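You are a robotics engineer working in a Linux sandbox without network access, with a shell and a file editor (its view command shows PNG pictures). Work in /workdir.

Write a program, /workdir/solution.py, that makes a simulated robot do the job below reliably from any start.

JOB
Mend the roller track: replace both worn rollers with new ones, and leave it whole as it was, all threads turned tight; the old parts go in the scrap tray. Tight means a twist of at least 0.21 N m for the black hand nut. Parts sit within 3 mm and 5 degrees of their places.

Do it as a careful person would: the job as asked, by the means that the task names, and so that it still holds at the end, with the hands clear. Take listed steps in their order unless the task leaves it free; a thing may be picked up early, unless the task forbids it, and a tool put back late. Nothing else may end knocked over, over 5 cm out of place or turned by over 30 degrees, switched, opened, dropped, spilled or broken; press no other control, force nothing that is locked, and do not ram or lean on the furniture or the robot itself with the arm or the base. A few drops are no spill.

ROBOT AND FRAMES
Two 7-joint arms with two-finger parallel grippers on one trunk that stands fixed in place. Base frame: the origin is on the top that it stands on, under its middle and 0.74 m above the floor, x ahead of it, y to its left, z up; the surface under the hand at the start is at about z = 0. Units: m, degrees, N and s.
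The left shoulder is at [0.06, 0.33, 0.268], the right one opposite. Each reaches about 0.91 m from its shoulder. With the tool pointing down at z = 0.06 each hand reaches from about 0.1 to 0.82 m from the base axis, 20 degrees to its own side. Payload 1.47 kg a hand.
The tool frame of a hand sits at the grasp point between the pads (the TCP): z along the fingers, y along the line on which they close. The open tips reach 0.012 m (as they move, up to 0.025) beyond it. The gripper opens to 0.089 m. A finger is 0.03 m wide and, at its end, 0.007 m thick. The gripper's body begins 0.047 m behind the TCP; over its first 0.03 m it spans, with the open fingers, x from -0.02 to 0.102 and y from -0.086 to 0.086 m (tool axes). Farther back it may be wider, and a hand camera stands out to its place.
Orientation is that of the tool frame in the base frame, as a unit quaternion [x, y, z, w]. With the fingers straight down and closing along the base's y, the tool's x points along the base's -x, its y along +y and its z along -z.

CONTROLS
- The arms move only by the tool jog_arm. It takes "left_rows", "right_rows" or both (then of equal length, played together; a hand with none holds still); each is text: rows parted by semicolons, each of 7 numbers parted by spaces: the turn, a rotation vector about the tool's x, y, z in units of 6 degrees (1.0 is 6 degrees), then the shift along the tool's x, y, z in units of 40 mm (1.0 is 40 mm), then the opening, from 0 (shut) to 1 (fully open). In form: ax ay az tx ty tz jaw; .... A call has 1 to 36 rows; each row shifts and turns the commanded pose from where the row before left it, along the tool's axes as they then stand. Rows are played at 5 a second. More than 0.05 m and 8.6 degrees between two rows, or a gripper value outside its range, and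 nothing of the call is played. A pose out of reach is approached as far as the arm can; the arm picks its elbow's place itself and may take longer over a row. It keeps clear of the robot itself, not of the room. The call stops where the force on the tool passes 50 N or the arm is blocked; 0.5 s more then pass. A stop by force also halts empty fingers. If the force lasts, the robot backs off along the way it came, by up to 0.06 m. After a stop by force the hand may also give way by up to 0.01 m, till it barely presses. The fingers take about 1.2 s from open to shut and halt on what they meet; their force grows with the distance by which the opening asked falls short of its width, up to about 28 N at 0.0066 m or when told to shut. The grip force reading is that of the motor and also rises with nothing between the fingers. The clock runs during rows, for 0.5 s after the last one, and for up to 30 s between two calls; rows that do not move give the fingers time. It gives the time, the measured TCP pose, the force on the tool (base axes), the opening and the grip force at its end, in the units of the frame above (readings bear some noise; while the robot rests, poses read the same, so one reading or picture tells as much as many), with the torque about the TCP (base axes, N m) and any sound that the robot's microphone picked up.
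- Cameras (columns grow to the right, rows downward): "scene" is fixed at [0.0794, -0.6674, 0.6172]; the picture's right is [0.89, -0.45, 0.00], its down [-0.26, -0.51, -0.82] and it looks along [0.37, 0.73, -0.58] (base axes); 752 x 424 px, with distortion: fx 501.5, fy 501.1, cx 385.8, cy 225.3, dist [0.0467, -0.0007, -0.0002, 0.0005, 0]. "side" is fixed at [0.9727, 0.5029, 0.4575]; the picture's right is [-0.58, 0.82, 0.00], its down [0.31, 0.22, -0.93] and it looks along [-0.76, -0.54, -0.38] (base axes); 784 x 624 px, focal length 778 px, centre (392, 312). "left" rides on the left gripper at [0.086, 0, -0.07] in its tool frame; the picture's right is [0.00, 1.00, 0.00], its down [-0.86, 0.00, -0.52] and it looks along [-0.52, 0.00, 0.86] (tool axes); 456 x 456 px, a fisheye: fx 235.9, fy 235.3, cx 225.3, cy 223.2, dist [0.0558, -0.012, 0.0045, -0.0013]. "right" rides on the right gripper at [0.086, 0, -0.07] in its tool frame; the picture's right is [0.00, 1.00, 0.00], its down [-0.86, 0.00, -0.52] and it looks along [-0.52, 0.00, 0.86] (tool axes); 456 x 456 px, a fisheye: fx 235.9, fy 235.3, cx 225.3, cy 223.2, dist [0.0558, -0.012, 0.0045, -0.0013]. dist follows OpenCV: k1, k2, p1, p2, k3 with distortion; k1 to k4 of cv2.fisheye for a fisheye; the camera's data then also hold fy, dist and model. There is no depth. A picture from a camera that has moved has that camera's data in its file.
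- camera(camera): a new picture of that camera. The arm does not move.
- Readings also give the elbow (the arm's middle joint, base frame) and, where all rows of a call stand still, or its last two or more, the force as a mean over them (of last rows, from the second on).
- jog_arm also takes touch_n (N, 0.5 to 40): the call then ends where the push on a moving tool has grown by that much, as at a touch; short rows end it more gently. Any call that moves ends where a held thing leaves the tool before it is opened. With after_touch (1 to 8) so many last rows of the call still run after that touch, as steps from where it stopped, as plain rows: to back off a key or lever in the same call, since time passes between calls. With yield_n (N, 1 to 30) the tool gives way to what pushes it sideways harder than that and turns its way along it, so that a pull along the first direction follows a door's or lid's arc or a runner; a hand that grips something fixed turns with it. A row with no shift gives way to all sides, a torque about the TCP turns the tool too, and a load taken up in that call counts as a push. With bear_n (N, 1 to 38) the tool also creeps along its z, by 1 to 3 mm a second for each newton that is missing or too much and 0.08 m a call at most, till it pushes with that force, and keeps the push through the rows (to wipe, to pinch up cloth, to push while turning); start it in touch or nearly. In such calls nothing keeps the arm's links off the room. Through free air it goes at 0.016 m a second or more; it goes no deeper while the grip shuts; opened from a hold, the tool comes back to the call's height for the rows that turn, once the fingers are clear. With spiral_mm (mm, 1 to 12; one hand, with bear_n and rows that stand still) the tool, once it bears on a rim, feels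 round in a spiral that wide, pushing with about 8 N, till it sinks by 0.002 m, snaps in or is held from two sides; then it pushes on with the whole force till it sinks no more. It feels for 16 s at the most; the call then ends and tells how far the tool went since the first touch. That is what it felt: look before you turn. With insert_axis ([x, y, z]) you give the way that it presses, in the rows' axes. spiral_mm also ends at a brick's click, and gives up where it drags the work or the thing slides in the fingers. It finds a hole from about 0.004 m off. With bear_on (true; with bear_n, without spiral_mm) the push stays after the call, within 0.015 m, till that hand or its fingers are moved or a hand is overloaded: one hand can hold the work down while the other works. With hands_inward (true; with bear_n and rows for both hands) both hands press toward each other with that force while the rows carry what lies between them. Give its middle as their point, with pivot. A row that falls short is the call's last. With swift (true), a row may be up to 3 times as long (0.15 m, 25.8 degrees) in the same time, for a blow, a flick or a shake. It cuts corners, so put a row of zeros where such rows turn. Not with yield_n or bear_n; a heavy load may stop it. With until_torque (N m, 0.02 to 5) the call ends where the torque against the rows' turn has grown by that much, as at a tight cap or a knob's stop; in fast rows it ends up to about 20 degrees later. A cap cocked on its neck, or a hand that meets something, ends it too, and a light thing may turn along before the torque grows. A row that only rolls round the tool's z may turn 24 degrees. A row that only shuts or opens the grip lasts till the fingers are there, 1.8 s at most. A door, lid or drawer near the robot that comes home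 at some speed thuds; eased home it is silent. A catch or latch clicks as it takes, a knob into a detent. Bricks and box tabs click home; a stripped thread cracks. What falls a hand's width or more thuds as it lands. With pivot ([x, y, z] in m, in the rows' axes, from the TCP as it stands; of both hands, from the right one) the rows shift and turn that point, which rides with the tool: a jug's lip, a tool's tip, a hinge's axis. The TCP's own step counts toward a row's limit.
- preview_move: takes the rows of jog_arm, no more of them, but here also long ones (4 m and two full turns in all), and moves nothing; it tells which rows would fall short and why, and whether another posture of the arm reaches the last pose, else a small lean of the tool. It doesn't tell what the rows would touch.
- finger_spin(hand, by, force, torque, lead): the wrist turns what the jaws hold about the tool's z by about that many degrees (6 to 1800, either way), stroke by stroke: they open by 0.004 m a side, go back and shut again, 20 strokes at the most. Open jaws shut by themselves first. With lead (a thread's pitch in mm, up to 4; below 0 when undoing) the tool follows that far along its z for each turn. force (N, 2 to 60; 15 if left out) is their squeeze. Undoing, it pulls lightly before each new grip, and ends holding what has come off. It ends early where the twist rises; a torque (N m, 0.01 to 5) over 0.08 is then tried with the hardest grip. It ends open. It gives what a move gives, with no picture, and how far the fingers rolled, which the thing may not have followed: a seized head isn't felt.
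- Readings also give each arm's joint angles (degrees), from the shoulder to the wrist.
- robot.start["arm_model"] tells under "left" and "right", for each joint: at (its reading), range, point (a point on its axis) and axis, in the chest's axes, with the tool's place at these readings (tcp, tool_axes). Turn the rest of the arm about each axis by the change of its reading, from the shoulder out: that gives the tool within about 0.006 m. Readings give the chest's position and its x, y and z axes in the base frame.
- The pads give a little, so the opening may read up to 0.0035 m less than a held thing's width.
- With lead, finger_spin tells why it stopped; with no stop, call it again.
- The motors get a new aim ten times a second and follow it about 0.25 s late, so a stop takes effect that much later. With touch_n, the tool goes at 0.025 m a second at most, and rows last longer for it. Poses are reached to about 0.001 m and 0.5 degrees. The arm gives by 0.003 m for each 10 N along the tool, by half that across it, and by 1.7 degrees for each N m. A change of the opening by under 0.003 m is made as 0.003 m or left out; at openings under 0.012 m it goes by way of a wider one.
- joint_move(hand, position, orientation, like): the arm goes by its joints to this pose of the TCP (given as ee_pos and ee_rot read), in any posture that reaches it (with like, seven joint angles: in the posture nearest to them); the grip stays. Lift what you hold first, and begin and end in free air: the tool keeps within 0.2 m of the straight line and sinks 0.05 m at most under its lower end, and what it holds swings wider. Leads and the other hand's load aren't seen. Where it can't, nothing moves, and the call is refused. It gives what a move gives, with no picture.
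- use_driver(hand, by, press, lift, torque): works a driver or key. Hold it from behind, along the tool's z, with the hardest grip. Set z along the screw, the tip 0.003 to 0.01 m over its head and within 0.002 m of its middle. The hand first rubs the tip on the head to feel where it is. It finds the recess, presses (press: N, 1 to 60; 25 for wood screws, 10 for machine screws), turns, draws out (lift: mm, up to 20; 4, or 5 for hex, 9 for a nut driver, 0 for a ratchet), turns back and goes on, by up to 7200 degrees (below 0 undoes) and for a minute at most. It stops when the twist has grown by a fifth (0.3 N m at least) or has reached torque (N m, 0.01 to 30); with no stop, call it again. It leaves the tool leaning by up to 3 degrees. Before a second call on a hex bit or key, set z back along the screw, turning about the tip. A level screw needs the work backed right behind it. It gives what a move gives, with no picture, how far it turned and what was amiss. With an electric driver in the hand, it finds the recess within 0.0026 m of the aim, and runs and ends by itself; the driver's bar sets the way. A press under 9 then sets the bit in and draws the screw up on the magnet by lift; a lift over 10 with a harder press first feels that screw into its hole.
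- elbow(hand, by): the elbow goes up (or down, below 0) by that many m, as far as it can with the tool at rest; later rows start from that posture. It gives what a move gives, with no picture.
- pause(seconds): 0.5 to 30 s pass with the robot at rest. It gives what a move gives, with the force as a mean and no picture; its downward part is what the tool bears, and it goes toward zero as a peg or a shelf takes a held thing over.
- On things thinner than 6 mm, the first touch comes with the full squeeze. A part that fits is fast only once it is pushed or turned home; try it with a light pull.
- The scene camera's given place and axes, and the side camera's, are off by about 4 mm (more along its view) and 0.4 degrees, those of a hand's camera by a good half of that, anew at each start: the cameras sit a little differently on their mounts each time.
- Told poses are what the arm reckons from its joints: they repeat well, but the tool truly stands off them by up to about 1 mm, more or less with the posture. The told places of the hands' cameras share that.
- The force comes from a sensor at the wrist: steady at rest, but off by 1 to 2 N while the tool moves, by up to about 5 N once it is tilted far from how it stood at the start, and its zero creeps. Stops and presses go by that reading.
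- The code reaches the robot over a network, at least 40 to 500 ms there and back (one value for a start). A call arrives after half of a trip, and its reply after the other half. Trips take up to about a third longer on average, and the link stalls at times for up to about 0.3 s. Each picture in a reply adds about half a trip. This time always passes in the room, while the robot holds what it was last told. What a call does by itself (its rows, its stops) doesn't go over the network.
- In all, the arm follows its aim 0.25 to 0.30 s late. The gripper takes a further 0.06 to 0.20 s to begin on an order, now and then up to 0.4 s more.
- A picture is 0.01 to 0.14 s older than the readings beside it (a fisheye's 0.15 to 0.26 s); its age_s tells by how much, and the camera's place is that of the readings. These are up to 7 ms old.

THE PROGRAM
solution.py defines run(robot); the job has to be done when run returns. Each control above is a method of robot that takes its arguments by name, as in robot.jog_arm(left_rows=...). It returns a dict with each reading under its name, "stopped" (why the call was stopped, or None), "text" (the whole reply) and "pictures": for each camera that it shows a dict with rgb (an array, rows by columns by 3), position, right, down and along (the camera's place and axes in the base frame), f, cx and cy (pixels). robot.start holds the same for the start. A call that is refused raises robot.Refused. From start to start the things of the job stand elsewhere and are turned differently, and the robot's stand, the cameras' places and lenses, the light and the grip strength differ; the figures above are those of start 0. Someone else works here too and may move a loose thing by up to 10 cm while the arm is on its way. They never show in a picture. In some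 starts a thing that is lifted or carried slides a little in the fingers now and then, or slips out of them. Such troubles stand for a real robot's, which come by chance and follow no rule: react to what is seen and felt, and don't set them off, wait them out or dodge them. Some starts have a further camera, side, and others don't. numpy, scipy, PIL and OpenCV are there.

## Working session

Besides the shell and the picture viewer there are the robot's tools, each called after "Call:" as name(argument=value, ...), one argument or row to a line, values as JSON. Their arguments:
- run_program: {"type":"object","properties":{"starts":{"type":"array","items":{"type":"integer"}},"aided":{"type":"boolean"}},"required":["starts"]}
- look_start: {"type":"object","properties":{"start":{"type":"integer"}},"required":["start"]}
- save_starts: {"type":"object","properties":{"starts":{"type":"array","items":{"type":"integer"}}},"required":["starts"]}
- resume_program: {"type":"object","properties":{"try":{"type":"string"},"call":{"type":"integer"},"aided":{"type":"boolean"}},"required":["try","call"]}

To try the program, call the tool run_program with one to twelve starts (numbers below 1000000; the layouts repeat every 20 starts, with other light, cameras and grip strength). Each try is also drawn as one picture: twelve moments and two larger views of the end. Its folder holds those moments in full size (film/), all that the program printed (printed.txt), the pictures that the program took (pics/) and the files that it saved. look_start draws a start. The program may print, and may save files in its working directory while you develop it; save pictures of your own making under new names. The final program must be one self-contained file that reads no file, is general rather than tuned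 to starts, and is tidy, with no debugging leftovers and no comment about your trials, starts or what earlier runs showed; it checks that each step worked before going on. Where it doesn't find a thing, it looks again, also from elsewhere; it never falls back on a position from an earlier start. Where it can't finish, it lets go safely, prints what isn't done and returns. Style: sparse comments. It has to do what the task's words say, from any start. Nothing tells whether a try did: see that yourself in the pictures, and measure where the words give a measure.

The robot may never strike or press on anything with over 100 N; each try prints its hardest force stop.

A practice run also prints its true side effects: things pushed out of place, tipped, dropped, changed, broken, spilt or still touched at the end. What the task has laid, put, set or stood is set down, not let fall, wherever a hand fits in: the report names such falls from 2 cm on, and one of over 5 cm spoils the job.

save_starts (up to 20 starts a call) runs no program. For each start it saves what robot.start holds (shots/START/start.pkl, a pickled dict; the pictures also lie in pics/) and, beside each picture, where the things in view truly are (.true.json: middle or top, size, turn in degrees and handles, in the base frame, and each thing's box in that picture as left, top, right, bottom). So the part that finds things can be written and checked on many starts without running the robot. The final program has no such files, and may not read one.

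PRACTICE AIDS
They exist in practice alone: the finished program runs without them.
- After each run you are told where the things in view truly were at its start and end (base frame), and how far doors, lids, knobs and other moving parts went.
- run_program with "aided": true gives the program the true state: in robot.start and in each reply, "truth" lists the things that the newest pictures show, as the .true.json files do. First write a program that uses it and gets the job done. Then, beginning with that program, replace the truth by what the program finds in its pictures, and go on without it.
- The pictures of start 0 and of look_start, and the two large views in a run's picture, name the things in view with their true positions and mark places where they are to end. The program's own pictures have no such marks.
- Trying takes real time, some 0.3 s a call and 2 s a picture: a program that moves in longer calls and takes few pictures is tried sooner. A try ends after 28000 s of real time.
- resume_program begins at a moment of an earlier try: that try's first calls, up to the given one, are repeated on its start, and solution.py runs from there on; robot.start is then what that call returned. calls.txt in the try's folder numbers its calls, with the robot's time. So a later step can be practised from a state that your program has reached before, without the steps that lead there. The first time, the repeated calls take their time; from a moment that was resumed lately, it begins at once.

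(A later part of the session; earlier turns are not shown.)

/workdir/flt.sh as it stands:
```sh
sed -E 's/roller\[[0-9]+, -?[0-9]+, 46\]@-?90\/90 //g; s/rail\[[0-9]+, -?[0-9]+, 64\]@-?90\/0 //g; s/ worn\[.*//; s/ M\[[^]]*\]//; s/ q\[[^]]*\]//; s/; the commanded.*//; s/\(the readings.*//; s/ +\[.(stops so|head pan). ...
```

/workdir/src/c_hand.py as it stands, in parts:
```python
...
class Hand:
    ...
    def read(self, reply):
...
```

Call:
run_program(
  starts=[46,49,51,42,47,53,45,56],
  aided=true,
)

```text
start 46: the program ran to its end; ended at 1128 s after 401 calls; force stops 0; side effects: none; picture: runs/034_start46/film.png
truly, at the start (base frame, m): orange roller middle [0.33, 0.18, 0.046], turned -90.0 degrees; orange roller middle [0.242, 0.36, 0.025], turned -76.0 degrees; orange roller middle [0.33, 0.076, 0.046], turned -90.0 degrees; orange roller middle [0.257, 0.302, 0.025], turned -76.0 degrees; orange roller middle [0.33, -0.028, 0.046], turned -90.0 degrees; orange roller middle [0.33, -0.08, 0.046], turned -90.0 degrees; white guide rail middle [0.271, 0.05, 0.064], turned -90.0 degrees; white guide rail middle [0.389, 0.05, 0.064], turned -90.0 degrees; yellow sensor bridge middle [0.33, 0.05, 0.089], turned -90.0 degrees; black hand nut middle [0.271, 0.05, 0.094], turned -90.0 degrees; black hand nut middle [0.389, 0.05, 0.094], turned -90.0 degrees; worn roller middle [0.33, 0.128, 0.046], turned -90.0 degrees; worn roller middle [0.33, 0.024, 0.046], turned -90.0 degrees; scrap top [0.267, -0.23, 0.004], turned -96.0 degrees; leaflet middle [0.582, 0.021, 0.133], turned -92.0 degrees; roller cradle middle [0.25, 0.331, 0.014], turned -76.0 degrees
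truly, at the end (base frame, m): orange roller middle [0.33, 0.18, 0.046], turned -90.0 degrees; orange roller middle [0.33, 0.024, 0.046], turned -90.0 degrees; orange roller middle [0.33, 0.076, 0.046], turned -90.0 degrees; orange roller middle [0.33, 0.128, 0.046], turned -90.0 degrees; orange roller middle [0.33, -0.028, 0.046], turned -90.0 degrees; orange roller middle [0.33, -0.08, 0.046], turned -90.0 degrees; white guide rail middle [0.271, 0.049, 0.064], turned -90.0 degrees; white guide rail middle [0.389, 0.05, 0.064], turned -90.0 degrees; yellow sensor bridge middle [0.461, 0.029, 0.016], turned 175.0 degrees; black hand nut middle [0.455, 0.606, 0.009], turned -90.0 degrees; black hand nut middle [0.469, 0.424, 0.009], turned -101.0 degrees; worn roller middle [0.27, -0.203, 0.018], turned -96.0 degrees; worn roller middle [0.265, -0.258, 0.018], turned -96.0 degrees; scrap top [0.267, -0.23, 0.004], turned -96.0 degrees; leaflet middle [0.584, 0.02, 0.133], turned -92.0 degrees; scrap tray middle [0.267, -0.23, 0.018], turned -96.0 degrees
While trying to fit the far rail: test drop
While trying to fit the far rail: the fingers do not get down to the far rail
While trying to fit the bridge: test drop
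While trying to fit the bridge: the fingers do not get down to the bridge
While trying to fit the bridge: the fingers do not get down to the bridge
While trying to fit the bridge: the fingers do not get down to the bridge
While trying to fit the bridge: the fingers do not get down to the bridge
While trying to fit the bridge: the fingers do not get down to the bridge
Not done: fit the bridge; tighten the near nut; tighten the far nut; check the finished track

start 49: the program ran to its end; ended at 1745 s after 488 calls; force stops 0; side effects: none; picture: runs/034_start49/film.png
truly, at the start (base frame, m): orange roller middle [0.33, 0.23, 0.046], turned -90.0 degrees; orange roller middle [0.228, 0.432, 0.025], turned -93.0 degrees; orange roller middle [0.33, 0.126, 0.046], turned -90.0 degrees; orange roller middle [0.224, 0.372, 0.025], turned -93.0 degrees; orange roller middle [0.33, 0.022, 0.046], turned -90.0 degrees; orange roller middle [0.33, -0.03, 0.046], turned -90.0 degrees; white guide rail middle [0.271, 0.1, 0.064], turned -90.0 degrees; white guide rail middle [0.389, 0.1, 0.064], turned -90.0 degrees; yellow sensor bridge middle [0.33, 0.1, 0.089], turned -90.0 degrees; black hand nut middle [0.271, 0.1, 0.094], turned -90.0 degrees; black hand nut middle [0.389, 0.1, 0.094], turned -90.0 degrees; worn roller middle [0.33, 0.178, 0.046], turned -90.0 degrees; worn roller middle [0.33, 0.074, 0.046], turned -90.0 degrees; scrap top [0.266, -0.203, 0.004], turned -54.0 degrees; leaflet middle [0.614, 0.069, 0.133], turned -88.0 degrees; roller cradle middle [0.226, 0.402, 0.014], turned -93.0 degrees
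truly, at the end (base frame, m): orange roller middle [0.33, 0.23, 0.046], turned -90.0 degrees; orange roller middle [0.33, 0.074, 0.046], turned -90.0 degrees; orange roller middle [0.33, 0.126, 0.046], turned -90.0 degrees; orange roller middle [0.331, 0.178, 0.046], turned -90.0 degrees; orange roller middle [0.33, 0.022, 0.046], turned -90.0 degrees; orange roller middle [0.33, -0.03, 0.046], turned -90.0 degrees; white guide rail middle [0.271, 0.099, 0.064], turned -90.0 degrees; white guide rail middle [0.389, 0.1, 0.064], turned -90.0 degrees; yellow sensor bridge middle [0.331, 0.101, 0.089], turned -90.0 degrees; black hand nut middle [0.271, 0.1, 0.094], turned -140.0 degrees; black hand nut middle [0.389, 0.1, 0.094], turned -67.0 degrees; worn roller middle [0.282, -0.226, 0.018], turned -54.0 degrees; worn roller middle [0.25, -0.179, 0.018], turned -54.0 degrees; scrap top [0.266, -0.203, 0.004], turned -54.0 degrees; roller cradle middle [0.226, 0.402, 0.014], turned -93.0 degrees
While trying to fit the far rail: test drop
While trying to fit the bridge: test drop
While trying to fit the bridge: the fingers do not get down to the bridge
While trying to tighten the near nut: test drop
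While trying to tighten the far nut: test drop
The track is mended.

start 51: the program ran to its end; ended at 1754 s after 485 calls; force stops 0; side effects: none; picture: runs/034_start51/film.png
truly, at the start (base frame, m): orange roller middle [0.28, 0.13, 0.046], turned -90.0 degrees; orange roller middle [0.346, 0.325, 0.025], turned -121.0 degrees; orange roller middle [0.28, 0.026, 0.046], turned -90.0 degrees; orange roller middle [0.315, 0.273, 0.025], turned -121.0 degrees; orange roller middle [0.28, -0.078, 0.046], turned -90.0 degrees; orange roller middle [0.28, -0.13, 0.046], turned -90.0 degrees; white guide rail middle [0.221, 0.0, 0.064], turned -90.0 degrees; white guide rail middle [0.339, 0.0, 0.064], turned -90.0 degrees; yellow sensor bridge middle [0.28, 0.0, 0.089], turned -90.0 degrees; black hand nut middle [0.221, 0.0, 0.094], turned -90.0 degrees; black hand nut middle [0.339, 0.0, 0.094], turned -90.0 degrees; worn roller middle [0.28, 0.078, 0.046], turned -90.0 degrees; worn roller middle [0.28, -0.026, 0.046], turned -90.0 degrees; scrap top [0.274, -0.339, 0.004], turned -96.0 degrees; leaflet middle [0.553, 0.006, 0.133], turned -92.0 degrees; roller cradle middle [0.331, 0.299, 0.014], turned -121.0 degrees
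truly, at the end (base frame, m): orange roller middle [0.28, 0.13, 0.046], turned -90.0 degrees; orange roller middle [0.28, 0.078, 0.046], turned -90.0 degrees; orange roller middle [0.28, 0.026, 0.046], turned -90.0 degrees; orange roller middle [0.28, -0.026, 0.046], turned -90.0 degrees; orange roller middle [0.28, -0.078, 0.046], turned -90.0 degrees; orange roller middle [0.28, -0.13, 0.046], turned -90.0 degrees; white guide rail middle [0.221, -0.001, 0.064], turned -90.0 degrees; white guide rail middle [0.339, 0.0, 0.064], turned -90.0 degrees; yellow sensor bridge middle [0.28, 0.0, 0.089], turned -90.0 degrees; black hand nut middle [0.221, 0.0, 0.094], turned -143.0 degrees; black hand nut middle [0.339, 0.0, 0.094], turned -145.0 degrees; worn roller middle [0.28, -0.309, 0.018], turned -96.0 degrees; worn roller middle [0.274, -0.365, 0.018], turned -96.0 degrees; scrap top [0.274, -0.339, 0.004], turned -96.0 degrees; circlip carton middle [0.6, -0.635, 0.045], turned -98.0 degrees; scrap tray middle [0.274, -0.339, 0.018], turned -96.0 degrees
While trying to fit the far rail: test drop
While trying to fit the bridge: test drop
While trying to fit the bridge: the fingers do not get down to the bridge
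While trying to tighten the near nut: test drop
While trying to tighten the far nut: test drop
The track is mended.

start 42: the program ran to its end; ended at 1774 s after 493 calls; force stops 0; side effects: none; picture: runs/034_start42/film.png
truly, at the start (base frame, m): orange roller middle [0.43, 0.33, 0.046], turned -90.0 degrees; orange roller middle [0.344, 0.502, 0.025], turned -76.0 degrees; orange roller middle [0.43, 0.226, 0.046], turned -90.0 degrees; orange roller middle [0.359, 0.444, 0.025], turned -76.0 degrees; orange roller middle [0.43, 0.122, 0.046], turned -90.0 degrees; orange roller middle [0.43, 0.07, 0.046], turned -90.0 degrees; white guide rail middle [0.371, 0.2, 0.064], turned -90.0 degrees; white guide rail middle [0.489, 0.2, 0.064], turned -90.0 degrees; yellow sensor bridge middle [0.43, 0.2, 0.089], turned -90.0 degrees; black hand nut middle [0.371, 0.2, 0.094], turned -90.0 degrees; black hand nut middle [0.489, 0.2, 0.094], turned -90.0 degrees; worn roller middle [0.43, 0.278, 0.046], turned -90.0 degrees; worn roller middle [0.43, 0.174, 0.046], turned -90.0 degrees; scrap top [0.402, -0.097, 0.004], turned -56.0 degrees; scrap tray middle [0.402, -0.097, 0.018], turned -56.0 degrees; leaflet middle [0.688, 0.258, 0.133], turned -80.0 degrees
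truly, at the end (base frame, m): orange roller middle [0.43, 0.33, 0.046], turned -90.0 degrees; orange roller middle [0.43, 0.174, 0.046], turned -90.0 degrees; orange roller middle [0.43, 0.226, 0.046], turned -90.0 degrees; orange roller middle [0.429, 0.278, 0.046], turned -90.0 degrees; orange roller middle [0.43, 0.122, 0.046], turned -90.0 degrees; orange roller middle [0.43, 0.07, 0.046], turned -90.0 degrees; white guide rail middle [0.412, 0.647, 0.009], turned -61.0 degrees; white guide rail middle [0.092, -0.066, 0.009], turned -111.0 degrees; yellow sensor bridge middle [0.531, 0.647, 0.016], turned 30.0 degrees; black hand nut middle [0.292, 0.693, 0.009], turned 100.0 degrees; black hand nut middle [0.351, 0.587, 0.009], turned -62.0 degrees; worn roller middle [0.427, -0.127, 0.018], turned -54.0 degrees; worn roller middle [0.393, -0.08, 0.018], turned -54.0 degrees; scrap top [0.412, -0.103, 0.004], turned -54.0 degrees
While trying to fit the far rail: test drop
While trying to fit the far rail: the far rail is not found
While trying to fit the far rail: the far rail is not found
While trying to fit the far rail: the far rail is not found
While trying to fit the far rail: the far rail is not found
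While trying to fit the far rail: the far rail is not found
Not done: fit the far rail; fit the near rail; fit the bridge; tighten the near nut; tighten the far nut; check the finished track

start 47: the program ran to its end; ended at 1826 s after 580 calls; force stops 0; side effects: none; picture: runs/034_start47/film.png
truly, at the start (base frame, m): orange roller middle [0.38, 0.28, 0.046], turned -90.0 degrees; orange roller middle [0.432, 0.475, 0.025], turned -95.0 degrees; orange roller middle [0.38, 0.176, 0.046], turned -90.0 degrees; orange roller middle [0.427, 0.415, 0.025], turned -95.0 degrees; orange roller middle [0.38, 0.072, 0.046], turned -90.0 degrees; orange roller middle [0.38, 0.02, 0.046], turned -90.0 degrees; white guide rail middle [0.321, 0.15, 0.064], turned -90.0 degrees; white guide rail middle [0.439, 0.15, 0.064], turned -90.0 degrees; yellow sensor bridge middle [0.38, 0.15, 0.089], turned -90.0 degrees; black hand nut middle [0.321, 0.15, 0.094], turned -90.0 degrees; black hand nut middle [0.439, 0.15, 0.094], turned -90.0 degrees; worn roller middle [0.38, 0.228, 0.046], turned -90.0 degrees; worn roller middle [0.38, 0.124, 0.046], turned -90.0 degrees; scrap top [0.46, -0.131, 0.004], turned -80.0 degrees; roller cradle middle [0.429, 0.445, 0.014], turned -95.0 degrees; scrap tray middle [0.46, -0.131, 0.018], turned -80.0 degrees
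truly, at the end (base frame, m): orange roller middle [0.38, 0.28, 0.046], turned -90.0 degrees; orange roller middle [0.381, 0.228, 0.046], turned -90.0 degrees; orange roller middle [0.38, 0.176, 0.046], turned -90.0 degrees; orange roller middle [0.381, 0.124, 0.046], turned -90.0 degrees; orange roller middle [0.38, 0.072, 0.046], turned -90.0 degrees; orange roller middle [0.38, 0.02, 0.046], turned -90.0 degrees; white guide rail middle [0.321, 0.15, 0.064], turned -90.0 degrees; white guide rail middle [0.439, 0.15, 0.064], turned -90.0 degrees; yellow sensor bridge middle [0.381, 0.15, 0.089], turned -90.0 degrees; black hand nut middle [0.321, 0.15, 0.094], turned 20.0 degrees; black hand nut middle [0.439, 0.15, 0.094], turned -143.0 degrees; worn roller middle [0.454, -0.104, 0.018], turned -80.0 degrees; worn roller middle [0.465, -0.159, 0.018], turned -80.0 degrees; scrap top [0.46, -0.131, 0.004], turned -80.0 degrees; roller cradle middle [0.429, 0.445, 0.014], turned -95.0 degrees
While trying to fit the far rail: test drop
While trying to fit the near rail: the near rail is not where it was gripped
While trying to fit the bridge: test drop
While trying to fit the bridge: the fingers do not get down to the bridge
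While trying to tighten the near nut: test drop
While trying to tighten the near nut: the fingers do not get down to the near nut
While trying to tighten the far nut: test drop
The track is mended.

start 53: the program ran to its end; ended at 1762 s after 531 calls; force stops 0; side effects: none; picture: runs/034_start53/film.png
truly, at the start (base frame, m): orange roller middle [0.28, 0.13, 0.046], turned -90.0 degrees; orange roller middle [0.232, 0.331, 0.025], turned -106.0 degrees; orange roller middle [0.28, 0.026, 0.046], turned -90.0 degrees; orange roller middle [0.215, 0.273, 0.025], turned -106.0 degrees; orange roller middle [0.28, -0.078, 0.046], turned -90.0 degrees; orange roller middle [0.28, -0.13, 0.046], turned -90.0 degrees; white guide rail middle [0.221, 0.0, 0.064], turned -90.0 degrees; white guide rail middle [0.339, 0.0, 0.064], turned -90.0 degrees; yellow sensor bridge middle [0.28, 0.0, 0.089], turned -90.0 degrees; black hand nut middle [0.221, 0.0, 0.094], turned -90.0 degrees; black hand nut middle [0.339, 0.0, 0.094], turned -90.0 degrees; worn roller middle [0.28, 0.078, 0.046], turned -90.0 degrees; worn roller middle [0.28, -0.026, 0.046], turned -90.0 degrees; scrap top [0.318, -0.326, 0.004], turned -71.0 degrees; scrap tray middle [0.318, -0.326, 0.018], turned -71.0 degrees; leaflet middle [0.57, 0.049, 0.133], turned -86.0 degrees
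truly, at the end (base frame, m): orange roller middle [0.28, 0.13, 0.046], turned -90.0 degrees; orange roller middle [0.281, -0.026, 0.046], turned -90.0 degrees; orange roller middle [0.28, 0.026, 0.046], turned -90.0 degrees; orange roller middle [0.281, 0.078, 0.046], turned -90.0 degrees; orange roller middle [0.28, -0.078, 0.046], turned -90.0 degrees; orange roller middle [0.28, -0.13, 0.046], turned -90.0 degrees; white guide rail middle [0.221, 0.0, 0.064], turned -90.0 degrees; white guide rail middle [0.339, 0.0, 0.064], turned -90.0 degrees; yellow sensor bridge middle [0.281, 0.0, 0.089], turned -90.0 degrees; black hand nut middle [0.221, 0.0, 0.094], turned -81.0 degrees; black hand nut middle [0.339, 0.0, 0.094], turned -149.0 degrees; worn roller middle [0.309, -0.299, 0.018], turned -71.0 degrees; worn roller middle [0.326, -0.351, 0.018], turned -71.0 degrees; scrap top [0.318, -0.326, 0.004], turned -71.0 degrees; circlip carton middle [0.6, -0.635, 0.045], turned -98.0 degrees; scrap tray middle [0.318, -0.326, 0.018], turned -71.0 degrees
While trying to take off the near rail: the near rail has slipped out of the fingers
While trying to take off the near rail: the near rail has slipped out of the fingers
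While trying to fit the far rail: test drop
While trying to fit the bridge: test drop
While trying to tighten the near nut: test drop
While trying to tighten the far nut: test drop
The track is mended.

start 45: the program ran to its end; ended at 1730 s after 509 calls; force stops 0; side effects: none; picture: runs/034_start45/film.png
truly, at the start (base frame, m): orange roller middle [0.38, 0.28, 0.046], turned -90.0 degrees; orange roller middle [0.386, 0.488, 0.025], turned -109.0 degrees; orange roller middle [0.38, 0.176, 0.046], turned -90.0 degrees; orange roller middle [0.366, 0.431, 0.025], turned -109.0 degrees; orange roller middle [0.38, 0.072, 0.046], turned -90.0 degrees; orange roller middle [0.38, 0.02, 0.046], turned -90.0 degrees; white guide rail middle [0.321, 0.15, 0.064], turned -90.0 degrees; white guide rail middle [0.439, 0.15, 0.064], turned -90.0 degrees; yellow sensor bridge middle [0.38, 0.15, 0.089], turned -90.0 degrees; black hand nut middle [0.321, 0.15, 0.094], turned -90.0 degrees; black hand nut middle [0.439, 0.15, 0.094], turned -90.0 degrees; worn roller middle [0.38, 0.228, 0.046], turned -90.0 degrees; worn roller middle [0.38, 0.124, 0.046], turned -90.0 degrees; scrap top [0.326, -0.155, 0.004], turned -80.0 degrees; scrap tray middle [0.326, -0.155, 0.018], turned -80.0 degrees; leaflet middle [0.657, 0.179, 0.133], turned -98.0 degrees
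truly, at the end (base frame, m): orange roller middle [0.38, 0.28, 0.046], turned -90.0 degrees; orange roller middle [0.38, 0.228, 0.046], turned -90.0 degrees; orange roller middle [0.38, 0.176, 0.046], turned -90.0 degrees; orange roller middle [0.381, 0.124, 0.046], turned -90.0 degrees; orange roller middle [0.38, 0.072, 0.046], turned -90.0 degrees; orange roller middle [0.38, 0.02, 0.046], turned -90.0 degrees; white guide rail middle [0.321, 0.15, 0.064], turned -90.0 degrees; white guide rail middle [0.439, 0.149, 0.064], turned -90.0 degrees; yellow sensor bridge middle [0.381, 0.15, 0.089], turned -90.0 degrees; black hand nut middle [0.321, 0.15, 0.094], turned -140.0 degrees; black hand nut middle [0.439, 0.15, 0.094], turned -26.0 degrees; worn roller middle [0.322, -0.127, 0.018], turned -80.0 degrees; worn roller middle [0.331, -0.181, 0.018], turned -80.0 degrees; scrap top [0.326, -0.155, 0.004], turned -80.0 degrees; roller cradle middle [0.376, 0.46, 0.014], turned -109.0 degrees
While trying to fit the far rail: test drop
While trying to fit the bridge: test drop
While trying to fit the bridge: the fingers do not get down to the bridge
While trying to tighten the near nut: test drop
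While trying to tighten the far nut: test drop
The track is mended.

start 56: the program ran to its end; ended at 1193 s after 417 calls; force stops 0; side effects: none; picture: runs/034_start56/film.png
truly, at the start (base frame, m): orange roller middle [0.28, 0.23, 0.046], turned -90.0 degrees; orange roller middle [0.369, 0.405, 0.025], turned -82.0 degrees; orange roller middle [0.28, 0.126, 0.046], turned -90.0 degrees; orange roller middle [0.377, 0.345, 0.025], turned -82.0 degrees; orange roller middle [0.28, 0.022, 0.046], turned -90.0 degrees; orange roller middle [0.28, -0.03, 0.046], turned -90.0 degrees; white guide rail middle [0.221, 0.1, 0.064], turned -90.0 degrees; white guide rail middle [0.339, 0.1, 0.064], turned -90.0 degrees; yellow sensor bridge middle [0.28, 0.1, 0.089], turned -90.0 degrees; black hand nut middle [0.221, 0.1, 0.094], turned -90.0 degrees; black hand nut middle [0.339, 0.1, 0.094], turned -90.0 degrees; worn roller middle [0.28, 0.178, 0.046], turned -90.0 degrees; worn roller middle [0.28, 0.074, 0.046], turned -90.0 degrees; scrap top [0.28, -0.167, 0.004], turned -76.0 degrees; leaflet middle [0.529, 0.027, 0.133], turned -90.0 degrees; scrap tray middle [0.28, -0.167, 0.018], turned -76.0 degrees
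truly, at the end (base frame, m): orange roller middle [0.28, 0.23, 0.046], turned -90.0 degrees; orange roller middle [0.28, 0.178, 0.046], turned -90.0 degrees; orange roller middle [0.28, 0.126, 0.046], turned -90.0 degrees; orange roller middle [0.281, 0.074, 0.046], turned -90.0 degrees; orange roller middle [0.28, 0.022, 0.046], turned -90.0 degrees; orange roller middle [0.28, -0.03, 0.046], turned -90.0 degrees; white guide rail middle [0.221, 0.1, 0.064], turned -90.0 degrees; white guide rail middle [0.339, 0.1, 0.064], turned -90.0 degrees; yellow sensor bridge middle [0.415, 0.119, 0.016], turned -178.0 degrees; black hand nut middle [0.11, 0.634, 0.009], turned -71.0 degrees; black hand nut middle [0.424, 0.561, 0.009], turned -111.0 degrees; worn roller middle [0.274, -0.139, 0.018], turned -76.0 degrees; worn roller middle [0.286, -0.193, 0.018], turned -76.0 degrees; scrap top [0.28, -0.167, 0.004], turned -76.0 degrees; leaflet middle [0.534, 0.025, 0.133], turned -91.0 degrees; scrap tray middle [0.28, -0.167, 0.018], turned -76.0 degrees
While trying to fit the far rail: test drop
While trying to fit the far rail: the fingers do not get down to the far rail
While trying to fit the far rail: the fingers do not get down to the far rail
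While trying to fit the bridge: test drop
While trying to fit the bridge: the fingers do not get down to the bridge
While trying to fit the bridge: the fingers do not get down to the bridge
While trying to fit the bridge: the fingers do not get down to the bridge
While trying to fit the bridge: the fingers do not get down to the bridge
While trying to fit the bridge: the fingers do not get down to the bridge
Not done: fit the bridge; tighten the near nut; tighten the far nut; check the finished track
```

```bash
cd /workdir; sh flt.sh 034_start42 | sed -n '/STEP fit the far rail/,$p' | cut -c1-200 | head -48; for s in 46 56; do echo == $s; sh flt.sh 034_start$s | sed -n '/DROP bridge/,$p' | grep -E '^##|TOUCH|bear' | grep -vE 'STEP|TROUBLE' | cut -c1-170 | head -22; done
```

```text
## STEP fit the far rail at call 228 cpu 29.670
229 [817] l elbow by=0.3 <429.8 280.4 98.9 | -0.0 -0.7 0.1> F[0.7, -0.2, -0.2] w0.0396 g0  
230 [818] l jog_ar 2 <429.6 280.4 155.3 | -0.0 -0.8 0.1> F[0.9, -0.1, -0.2] w0.0356 g0  
231 [822] l jog_ar 13 <185.2 650.3 155.5 | 0.1 -0.2 -29.9> F[0.7, -0.5, 0.0] w0.0356 g0  
232 [823] l jog_ar 2 <184.2 649.5 74.6 | -0.2 -0.1 -30.0> F[0.9, -0.1, -0.2] w0.0356 g0  
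234 [824] l camera  <184.3 649.6 74.6 | -0.1 -0.0 -30.3> F[0.7, -0.3, -0.1] w0.0356 g0  
   TRUE rail[412, 647, 9]@-61/0 rail[186, 649, 9]@-31/0 bridge[531, 647, 16]@30/0 nut[292, 693, 9]@100/0 nut[351, 587, 9]@-62/0
## locate far rail [0.300 0.018] <185.0 650.0 9.0 | 0.0 0.0 -30.0> <186.1 649.3 7.9 | -0.0 -0.3 -30.1> 1.000
235 [829] l jog_ar 19,touch_n=4.0 <186.9 649.1 28.2 | -0.1 -0.0 -30.1> F[0.8, -0.4, -0.2] w0.0356 g0  
236 [831] l jog_ar 1 <186.9 648.8 28.1 | -0.1 -0.0 -30.1> F[0.7, -0.6, -0.2] w0.018 g28  
238 [832] l camera  <186.9 648.8 28.1 | -0.1 -0.0 -30.1> F[0.8, -0.5, -0.1] w0.018 g28  
   TRUE rail[412, 647, 9]@-61/0 rail[186, 649, 9]@-31/0 bridge[531, 647, 16]@30/0 nut[292, 693, 9]@100/0 nut[351, 587, 9]@-62/0
239 [835] l jog_ar 7 <186.4 649.0 79.0 | -0.1 -0.0 -30.1> F[0.6, -0.3, -1.5] w0.018 g28  
240 [838] l jog_ar 9 <187.8 648.0 341.1 | -0.1 -0.1 -30.4> F[0.5, -0.3, -1.4] w0.018 g28  
241 [842] l jog_ar 17 <536.9 214.8 338.5 | 0.1 0.1 -89.2> F[1.0, -0.6, -1.4] w0.018 g28  
242 [843] l jog_ar 1 <534.9 212.4 339.9 | 0.0 0.2 -89.7> F[0.7, -0.3, -1.3] w0.018 g28  
243 [844] l jog_ar 1 <534.1 212.6 299.6 | -0.2 0.2 -89.7> F[0.7, -0.4, -1.2] w0.018 g27  
244 [853] l jog_ar 36,touch_n=4.0 <534.1 212.2 155.7 | -0.2 0.1 -89.6> F[0.7, -0.2, -1.3] w0.018 g28  
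245 [857] l jog_ar 18,touch_n=4.0 <533.7 212.2 83.9 | -0.2 0.2 -89.6> F[0.7, -0.3, -1.3] w0.018 g28  
## DROP far rail <533.7 212.2 83.9 | -0.2 0.2 -89.6> airway 0.070
246 [858] l jog_ar 1 <534.0 212.1 84.4 | -0.1 0.1 -89.6> F[0.6, -0.3, 0.0] w0.0235 g0  
## TROUBLE fit the far rail test drop
247 [860] l jog_ar 5 <534.3 212.3 155.5 | -0.1 0.1 -89.6> F[0.7, -0.4, 0.1] w0.0235 g0  
## STEP fit the far rail at call 247 cpu 29.968
248 [861] l elbow by=0.3 <534.3 212.3 155.0 | -0.2 0.1 -89.6> F[0.7, -0.4, -0.1] w0.0235 g0  
249 [863] l jog_ar 2 <534.1 212.0 219.8 | 0.2 -0.0 -89.7> F[0.6, 0.0, 0.0] w0.0889 g0  
251 [865] l camera  <534.1 212.0 219.7 | 0.2 -0.0 -89.7> F[0.6, 0.1, 0.0] w0.0889 g0  
   TRUE rail[412, 647, 9]@-61/0 rail[556, 211, 9]@-91/90 bridge[531, 647, 16]@30/0 nut[292, 693, 9]@100/0 nut[351, 587, 9]@-62/0
252 [876] l jog_ar 2 <557.8 212.6 259.3 | 0.0 -0.5 -90.6> F[0.7, -0.1, -0.1] w0.0363 g0  
253 [884] l jog_ar 36,touch_n=4.0 <558.7 212.3 151.9 | 0.0 -0.3 -90.6> F[0.6, -0.1, 0.0] w0.0363 g0  
254 [888] l jog_ar 15,touch_n=4.0 <558.0 212.0 107.2 | 0.0 -0.3 -90.6> F[0.5, -0.2, 0.0] w0.0363 g0  
256 [889] l camera  <558.1 212.0 107.5 | 0.1 -0.4 -90.6> F[0.3, -0.1, 0.1] w0.0363 g0  
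   TRUE rail[412, 647, 9]@-61/0 rail[556, 211, 9]@-91/90 bridge[531, 647, 16]@30/0 nut[292, 693, 9]@100/0 nut[351, 587, 9]@-62/0
## locate far rail [0.300 0.018] <558.3 212.5 9.0 | 0.0 -0.2 -90.9> <557.7 213.3 12.0 | 0.0 -1.2 -90.8> 1.000
257 [891] l jog_ar 1 <557.5 213.3 110.6 | 0.3 -1.1 -91.1> F[0.4, -0.2, 0.1] w0.0363 g0  
258 [898] l jog_ar 32,touch_n=4.0 <557.8 214.4 30.8 | 0.3 -1.0 -91.1> F[0.3, 0.0, 0.3] w0.0363 g0  
259 [900] l jog_ar 1 <557.7 214.4 30.8 | 0.3 -1.0 -91.1> F[0.4, 0.0, 0.3] w0.018 g29  
261 [902] l camera  <557.6 214.4 30.8 | 0.3 -1.0 -91.1> F[0.0, -0.2, 0.8] w0.018 g29  
   TRUE rail[412, 647, 9]@-61/0 rail[556, 211, 9]@-92/90 bridge[531, 647, 16]@30/0 nut[292, 693, 9]@100/0 nut[351, 587, 9]@-62/0
262 [904] l jog_ar 7 <557.5 215.1 80.3 | 0.3 -1.1 -91.1> F[0.5, -0.1, -1.1] w0.018 g28  
263 [906] l jog_ar 3 <557.1 215.8 154.3 | 0.2 -1.1 -91.2> F[0.4, 0.0, -1.2] w0.018 g28  
264 [909] l jog_ar 13 <200.9 -24.3 155.4 | -0.1 -0.2 -109.8> F[-0.1, -0.4, -1.2] w0.018 g28  
265 [910] l jog_ar 2 <200.6 -25.0 73.4 | -0.1 -0.3 -109.9> F[0.2, 0.3, -1.0] w0.018 g28  
267 [912] l camera  <200.6 -24.9 73.5 | -0.1 -0.3 -109.9> F[0.3, 0.0, -1.0] w0.018 g28  
   TRUE rail[412, 647, 9]@-61/0 rail[198, -25, 52]@-110/90 bridge[531, 647, 16]@30/0 nut[292, 693, 9]@100/0 nut[351, 587, 9]@-62/0
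## in hand far rail <0.8 0.0 -18.8 | 0.0 0.0 0.0> <-0.4 -0.8 -20.1 | 0.0 1.6 0.1> 1.000
268 [915] l jog_ar 7,touch_n=3.0 <201.5 -25.0 39.4 | 0.0 -1.6 -110.4> F[0.3, 0.2, -1.2] w0.018 g28  
269 [917] l jog_ar 10,touch_n=3.0 <201.8 -25.8 30.4 | 0.1 -1.3 -110.4> F[0.1, -0.3, 0.9] w0.018 g28  TOUCH
== 46
## DROP bridge <468.6 31.3 49.7 | -0.2 0.0 -89.8> airway 0.025
## locate bridge [0.156 0.032] <467.6 30.9 2.2 | -0.0 1.2 -92.3> <467.5 30.5 3.9 | -0.0 0.8 -92.3> 0.986
348 [1013] l jog_ar 33,touch_n=4.0 <467.3 30.8 53.9 | -0.0 0.8 -92.2> F[-0.8, 0.9, 1.0] w0.0499 g0  TOUCH
## locate bridge [0.156 0.032] <467.5 30.5 3.9 | -0.0 0.8 -92.3> <467.2 31.3 3.7 | -0.0 0.8 -92.3> 1.000
## draw out bridge <467.2 31.3 3.7 | -0.0 0.8 -92.3> <457.2 31.3 3.7 | -0.0 0.8 -92.3>
360 [1038] l jog_ar 8,touch_n=3.0 <465.7 -3.6 36.6 | 0.0 0.0 -179.9> F[-0.7, 0.6, 1.6] w0.0 g23  TOUCH
361 [1039] l jog_ar 3,bear_n=6 <457.3 -4.3 36.8 | -0.0 0.1 179.7> F[1.2, 1.0, 5.3] w0.0 g22  
## locate bridge [0.156 0.032] <461.7 28.5 3.4 | 0.0 0.3 -94.4> <461.2 28.9 5.0 | 0.0 0.2 -94.5> 0.957
375 [1076] l jog_ar 32,touch_n=4.0 <458.4 -20.3 33.8 | -0.3 0.4 -94.6> F[-0.6, 0.4, 1.8] w0.0407 g0  TOUCH
## locate bridge [0.156 0.032] <461.2 28.9 5.0 | 0.0 0.2 -94.5> <461.7 28.7 4.7 | 0.0 0.2 -94.6> 1.000
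384 [1093] l jog_ar 33,touch_n=4.0 <465.4 77.9 40.9 | -0.2 0.3 -94.6> F[-0.7, 0.6, 1.2] w0.0407 g0  TOUCH
## locate bridge [0.156 0.032] <461.7 28.7 4.7 | 0.0 0.2 -94.6> <461.3 28.8 4.7 | 0.0 0.4 -94.6> 0.981
392 [1109] l jog_ar 33,touch_n=4.0 <462.3 28.4 36.3 | -0.2 0.3 -94.6> F[-0.7, 0.5, 1.1] w0.0407 g0  TOUCH
## locate bridge [0.156 0.032] <461.3 28.8 4.7 | 0.0 0.4 -94.6> <461.3 29.1 4.3 | 0.0 0.5 -94.6> 0.933
400 [1125] l jog_ar 33,touch_n=4.0 <457.7 -21.4 34.2 | -0.1 0.2 -94.6> F[-0.2, 0.7, 2.0] w0.0407 g0  TOUCH
## END [fit the bridge]
== 56
## DROP bridge <407.9 117.9 49.7 | -0.2 -0.0 -90.2> airway 0.035
## locate bridge [0.156 0.032] <416.3 118.8 0.4 | -0.0 2.6 -88.1> <415.8 118.1 4.3 | -0.0 0.5 -88.2> 0.995
384 [1128] l jog_ar 33,touch_n=4.0 <415.7 118.1 55.9 | 0.2 0.5 -88.1> F[-0.8, -0.7, 0.2] w0.0502 g0  TOUCH
## locate bridge [0.156 0.032] <415.8 118.1 4.3 | -0.0 0.5 -88.2> <415.4 119.0 3.5 | -0.0 0.4 -88.2> 0.952
392 [1143] l jog_ar 33,touch_n=4.0 <417.5 67.9 51.8 | -0.3 0.5 -88.2> F[-0.4, -1.7, 0.3] w0.0409 g0  TOUCH
## locate bridge [0.156 0.032] <415.4 119.0 3.5 | -0.0 0.4 -88.2> <416.0 118.3 4.7 | -0.0 0.3 -88.1> 1.000
400 [1159] l jog_ar 32,touch_n=4.0 <414.8 168.4 42.5 | 0.2 0.1 -87.9> F[-0.2, -1.1, 0.1] w0.0409 g0  TOUCH
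## locate bridge [0.156 0.032] <416.0 118.3 4.7 | -0.0 0.3 -88.1> <415.6 118.0 4.5 | -0.0 0.4 -88.2> 0.990
408 [1175] l jog_ar 32,touch_n=4.0 <415.7 118.0 43.4 | -0.1 0.4 -88.3> F[-0.2, -1.2, -0.1] w0.0409 g0  TOUCH
## locate bridge [0.156 0.032] <415.6 118.0 4.5 | -0.0 0.4 -88.2> <415.5 118.9 3.9 | -0.0 0.4 -88.2> 1.000
416 [1191] l jog_ar 33,touch_n=4.0 <416.9 69.2 44.7 | -0.1 0.4 -88.1> F[-0.2, -1.3, 0.2] w0.0409 g0  TOUCH
## END [fit the bridge]
```

View /workdir/runs/034_start42/film.png

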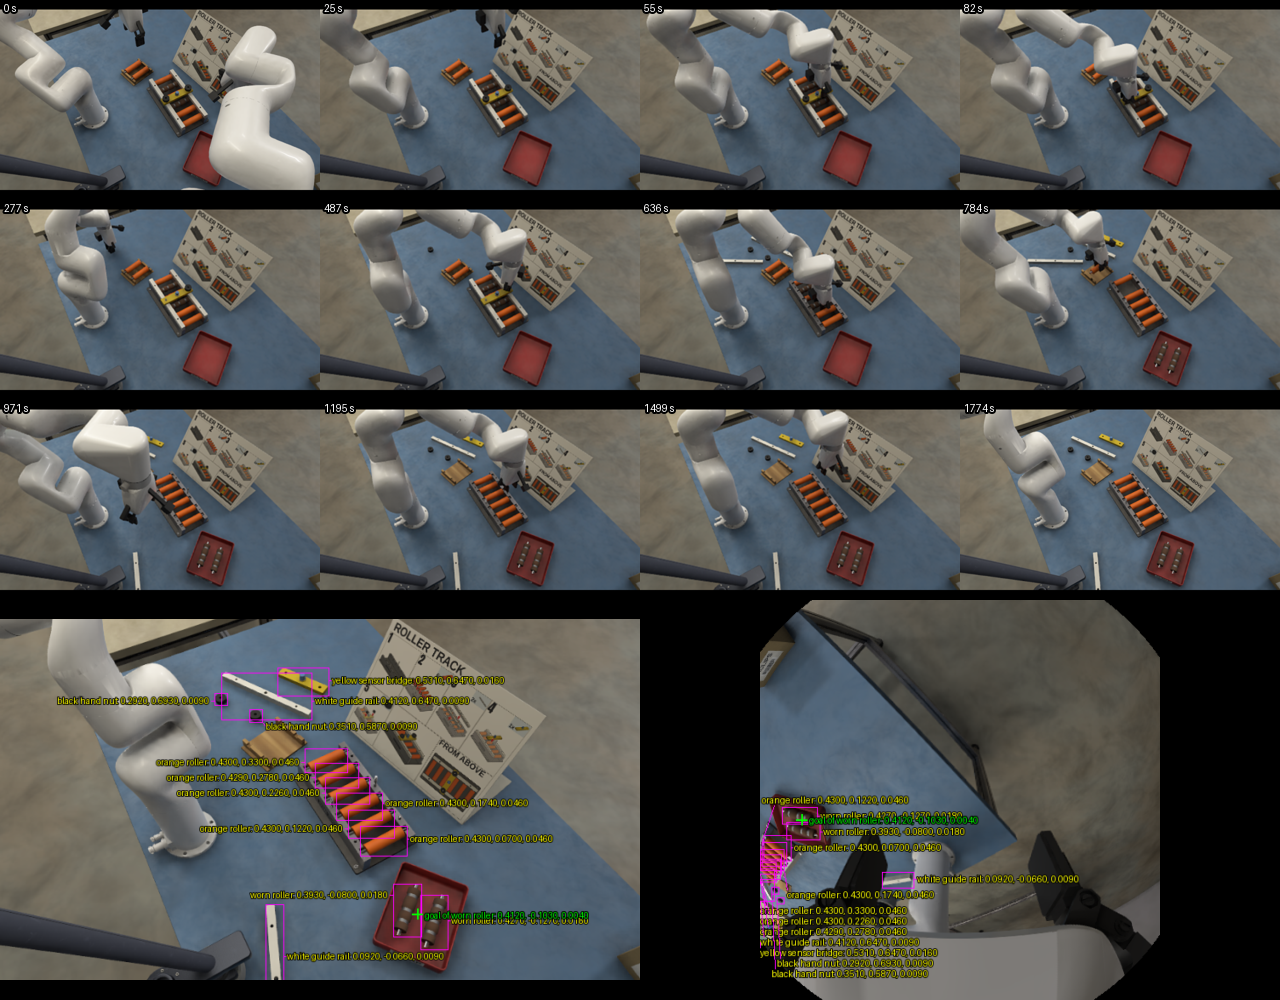

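```bash
cd /workdir; sh flt.sh 034_start42 | sed -n '/^269 /,$p' | cut -c1-200 | head -36; grep -m3 -E '^## (tray|trays)' runs/034_start42/log.txt | cut -c1-200;  grep -E '^## tray ' runs/034_start42/log.txt | cut -c1-100
```

```text
269 [917] l jog_ar 10,touch_n=3.0 <201.8 -25.8 30.4 | 0.1 -1.3 -110.4> F[0.1, -0.3, 0.9] w0.018 g28  TOUCH
## down far rail <0.3 1.2 1.3 | 0.1 0.3 -0.2>
270 [918] l jog_ar 1 <201.7 -25.7 30.4 | 0.1 -1.3 -110.0> F[0.4, -0.1, 0.2] w0.0297 g0  
271 [920] l jog_ar 2 <202.0 -24.2 70.8 | 0.3 -1.4 -110.0> F[0.4, -0.1, 0.0] w0.0297 g0  
272 [921] l jog_ar 1 <200.5 -24.8 73.3 | -0.3 -0.2 -109.9> F[0.3, 0.3, 0.2] w0.0356 g0  
274 [923] l camera  <200.5 -24.8 73.4 | -0.3 -0.2 -109.9> F[0.3, 0.2, 0.2] w0.0356 g0  
   TRUE rail[412, 647, 9]@-61/0 rail[199, -27, 9]@-111/90 bridge[531, 647, 16]@30/0 nut[292, 693, 9]@100/0 nut[351, 587, 9]@-62/0
## locate far rail [0.300 0.018] <200.0 -25.0 9.0 | 0.0 0.0 -110.0> <200.5 -27.3 9.1 | 0.0 -0.0 -110.3> 1.000
275 [924] l jog_ar 1 <199.8 -26.3 81.7 | 0.1 -0.2 -110.4> F[0.5, 0.1, 0.1] w0.0356 g0  
276 [929] l jog_ar 18,touch_n=4.0 <200.4 -27.2 37.2 | 0.1 -0.2 -110.4> F[0.4, 0.1, 0.1] w0.0356 g0  
277 [930] l jog_ar 1 <200.4 -27.3 37.3 | 0.1 -0.2 -110.4> F[0.3, 0.6, 1.2] w0.018 g28  
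279 [932] l camera  <200.4 -27.3 37.3 | 0.1 -0.2 -110.4> F[-0.2, 0.3, 1.0] w0.018 g28  
   TRUE rail[412, 647, 9]@-61/0 rail[198, -26, 9]@-111/90 bridge[531, 647, 16]@30/0 nut[292, 693, 9]@100/0 nut[351, 587, 9]@-62/0
280 [934] l jog_ar 6 <200.0 -27.1 77.4 | 0.1 -0.2 -110.4> F[0.4, 0.1, -1.2] w0.018 g28  
281 [937] l jog_ar 8 <222.4 -35.5 66.0 | -57.3 -0.2 -110.2> F[0.3, -0.5, -1.2] w0.018 g28  
282 [939] l jog_ar 17,touch_n=3.0 <222.7 -35.7 43.5 | -57.2 -0.2 -110.2> F[0.6, -0.1, -1.2] w0.018 g28  TOUCH
283 [941] l jog_ar 1 <222.7 -35.8 43.5 | -57.1 -0.2 -110.2> F[0.5, -0.3, 0.0] w0.0297 g0  
284 [942] l jog_ar 2 <254.1 -46.4 65.3 | -57.2 -0.1 -110.1> F[0.2, 0.7, 0.5] w0.0297 g0  
285 [944] l jog_ar 3 <253.7 -46.8 155.1 | -57.2 -0.1 -109.9> F[0.2, -0.5, 0.2] w0.0889 g0  
286 [946] l jog_ar 8 <201.0 -27.5 219.7 | 0.2 0.1 -109.8> F[0.4, 0.1, -0.1] w0.0889 g0  
288 [947] l camera  <201.1 -27.8 219.9 | 0.1 0.1 -109.8> F[0.4, 0.1, 0.0] w0.0889 g0  
   TRUE rail[412, 647, 9]@-61/0 rail[174, -18, 9]@-110/0 bridge[531, 647, 16]@30/0 nut[292, 693, 9]@100/0 nut[351, 587, 9]@-62/0
289 [958] l jog_ar 2 <176.4 -19.7 155.6 | -0.1 0.3 -109.7> F[0.5, 0.2, 0.2] w0.0363 g0  
290 [964] l jog_ar 28,touch_n=4.0 <176.7 -19.0 74.1 | -0.1 0.3 -109.7> F[0.2, 0.1, 0.0] w0.0363 g0  
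292 [966] l camera  <176.7 -19.1 74.3 | -0.1 0.3 -109.7> F[0.2, 0.2, 0.0] w0.0363 g0  
   TRUE rail[412, 647, 9]@-61/0 rail[92, -66, 9]@-111/0 bridge[531, 647, 16]@30/0 nut[292, 693, 9]@100/0 nut[351, 587, 9]@-62/0
## locate far rail [0.300 0.018] <176.5 -19.2 8.2 | -0.0 -0.0 -109.4> <176.5 -19.2 8.2 | -0.0 -0.0 -109.4> 0.527
293 [969] l jog_ar 9 <176.5 -19.0 341.1 | 0.2 -0.1 -109.4> F[0.3, 0.2, -0.2] w0.0889 g0  
294 [971] l jog_ar 7 <210.1 70.3 340.5 | -0.1 -0.3 -59.8> F[0.1, 0.4, -0.5] w0.0889 g0  
296 [973] l camera  <210.1 70.1 340.5 | -0.1 -0.2 -60.0> F[0.3, 0.2, -0.2] w0.0889 g0  
   TRUE rail[412, 647, 9]@-61/0 rail[92, -66, 9]@-111/0 bridge[531, 647, 16]@30/0 nut[292, 693, 9]@100/0 nut[351, 587, 9]@-62/0
297 [987] l jog_ar 11 <524.6 265.1 341.3 | -0.2 1.9 -88.1> F[0.1, 0.1, -0.2] w0.0361 g0  
298 [988] l jog_ar 2 <523.3 265.7 260.5 | -0.3 2.1 -88.1> F[0.0, 0.3, -0.4] w0.0361 g0  
299 [997] l jog_ar 36,touch_n=4.0 <523.4 265.9 152.3 | -0.2 2.2 -88.0> F[0.3, -0.5, -0.1] w0.0361 g0  
300 [1001] l jog_ar 19,touch_n=4.0 <523.7 266.4 95.5 | -0.1 2.1 -88.1> F[0.0, 0.1, -0.1] w0.0361 g0  
302 [1003] l camera  <523.7 266.1 95.6 | -0.1 2.1 -88.1> F[-0.1, 0.1, -0.1] w0.0361 g0  
## trays [[0.744 0.398 -0.092 34.737] [0.746 0.398 -0.104 34.737]]
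## tray <403.9 -95.5 34.2 | 0.0 0.0 34.1> [0.918 0.194 0.160 0.767]
## tray <404.9 -95.8 34.2 | 0.0 0.0 34.1> [0.968 0.000 0.000 0.767]
## tray <403.9 -95.5 34.2 | 0.0 0.0 34.1> [0.918 0.194 0.160 0.767]
## tray <404.9 -95.8 34.2 | 0.0 0.0 34.1> [0.968 0.000 0.000 0.767]
## tray <403.9 -95.4 34.4 | 0.0 0.0 34.1> [0.974 0.413 0.413 0.579]
## tray <404.0 -95.7 34.4 | 0.0 0.0 34.1> [0.917 0.159 0.395 0.689]
## tray <404.5 -95.8 34.7 | 0.0 0.0 34.2> [0.968 0.000 0.000 0.733]
## tray <404.0 -95.8 34.5 | 0.0 0.0 34.1> [0.974 0.413 0.413 0.579]
```

```bash
cd /workdir; cat > t_reach.py <<'E'
import re,glob,numpy as np
base=np.array([0.06,0.33]); rng=np.random.default_rng(0)
def gap(p):
    out=p-base; s=np.clip(-(out@base)/(out**2).sum(-1),0,1); return np.linalg.norm(base+s[...,None]*out,axis=-1)
def strain(p): return np.maximum(np.abs(np.linalg.norm(p-base,axis=-1)-0.445)/0.255,0.115/gap(p))
seen={}
for f in sorted(glob.glob('runs/0[23]*/log.txt')):
    n=int(f.split('start')[1].split('/')[0])%20
    S=re.findall(r'## spot (.*?) <(\S+) (\S+) \S+ \| \S+ \S+ (\S+)>',open(f).read())
    if len(S)>=5: seen[n]=S[:5]
tot=[]
for n,S in sorted(seen.items()):
    row=[]
    for name,x,y,yaw in S:
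        p=np.array([float(x),float(y)])/1000; a=rng.uniform(0,2*np.pi,2000); r=rng.uniform(0.05,0.1,2000)
        q=p+np.c_[r*np.cos(a),r*np.sin(a)]; d=np.array([np.cos(np.radians(float(yaw))),np.sin(np.radians(float(yaw)))])
        sl=0 if 'nut' in name else 0.05
        bad=np.min([strain(q+d*t*sl) for t in (-1,0,1)],axis=0)>1.03
        bad|=strain(q)>1.25
        row.append(f'{name[:6]}({x},{y}) {bad.mean():.2f}'); tot.append(bad.mean())
    print(n,' '.join(row))
print(np.mean(tot))
E
python3 t_reach.py
```

```text
0 near r(530.0,440.0) 0.00 far ra(320.0,560.0) 0.00 bridge(545.0,635.0) 0.00 near n(425.0,620.0) 0.00 far nu(335.0,440.0) 0.00
1 near r(395.0,395.0) 0.00 far ra(590.0,350.0) 0.00 bridge(290.0,560.0) 0.00 near n(500.0,560.0) 0.00 far nu(485.0,365.0) 0.00
2 near r(410.0,650.0) 0.00 far ra(185.0,650.0) 0.00 bridge(530.0,650.0) 0.00 near n(290.0,695.0) 0.00 far nu(350.0,590.0) 0.00
3 near r(365.0,470.0) 0.00 far ra(470.0,560.0) 0.00 bridge(260.0,605.0) 0.00 near n(380.0,560.0) 0.00 far nu(470.0,665.0) 0.00
4 near r(395.0,440.0) 0.00 far ra(485.0,545.0) 0.00 bridge(350.0,635.0) 0.00 near n(230.0,605.0) 0.00 far nu(575.0,590.0) 0.00
5 near r(440.0,605.0) 0.00 far ra(215.0,665.0) 0.00 bridge(575.0,590.0) 0.00 near n(470.0,725.0) 0.00 far nu(245.0,530.0) 0.02
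6 near r(395.0,455.0) 0.00 far ra(515.0,515.0) 0.00 bridge(260.0,590.0) 0.00 near n(455.0,605.0) 0.00 far nu(470.0,425.0) 0.00
7 near r(305.0,560.0) 0.00 far ra(455.0,680.0) 0.00 bridge(170.0,650.0) 0.00 near n(320.0,695.0) 0.00 far nu(290.0,-190.0) 0.00
8 near r(365.0,470.0) 0.00 far ra(500.0,545.0) 0.00 bridge(230.0,620.0) 0.00 near n(470.0,455.0) 0.00 far nu(650.0,365.0) 0.00
9 near r(395.0,485.0) 0.00 far ra(515.0,545.0) 0.00 bridge(215.0,635.0) 0.00 near n(425.0,635.0) 0.00 far nu(305.0,545.0) 0.00
10 near r(380.0,500.0) 0.00 far ra(500.0,575.0) 0.00 bridge(350.0,620.0) 0.00 near n(200.0,620.0) 0.00 far nu(470.0,500.0) 0.00
11 near r(395.0,440.0) 0.00 far ra(470.0,560.0) 0.00 bridge(530.0,410.0) 0.00 near n(245.0,605.0) 0.00 far nu(380.0,530.0) 0.00
12 near r(290.0,575.0) 0.00 far ra(440.0,605.0) 0.00 bridge(275.0,665.0) 0.00 near n(110.0,650.0) 0.00 far nu(410.0,-190.0) 0.06
13 near r(365.0,455.0) 0.00 far ra(485.0,515.0) 0.00 bridge(260.0,590.0) 0.00 near n(440.0,395.0) 0.00 far nu(410.0,560.0) 0.00
15 near r(215.0,620.0) 0.00 far ra(515.0,665.0) 0.00 bridge(350.0,665.0) 0.00 near n(605.0,485.0) 0.00 far nu(260.0,-70.0) 0.00
16 near r(500.0,500.0) 0.00 far ra(275.0,590.0) 0.00 bridge(365.0,680.0) 0.00 near n(110.0,635.0) 0.00 far nu(425.0,560.0) 0.00
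17 near r(410.0,530.0) 0.00 far ra(530.0,575.0) 0.00 bridge(170.0,650.0) 0.00 near n(335.0,680.0) 0.00 far nu(320.0,515.0) 0.00
0.0008823529411764707
```

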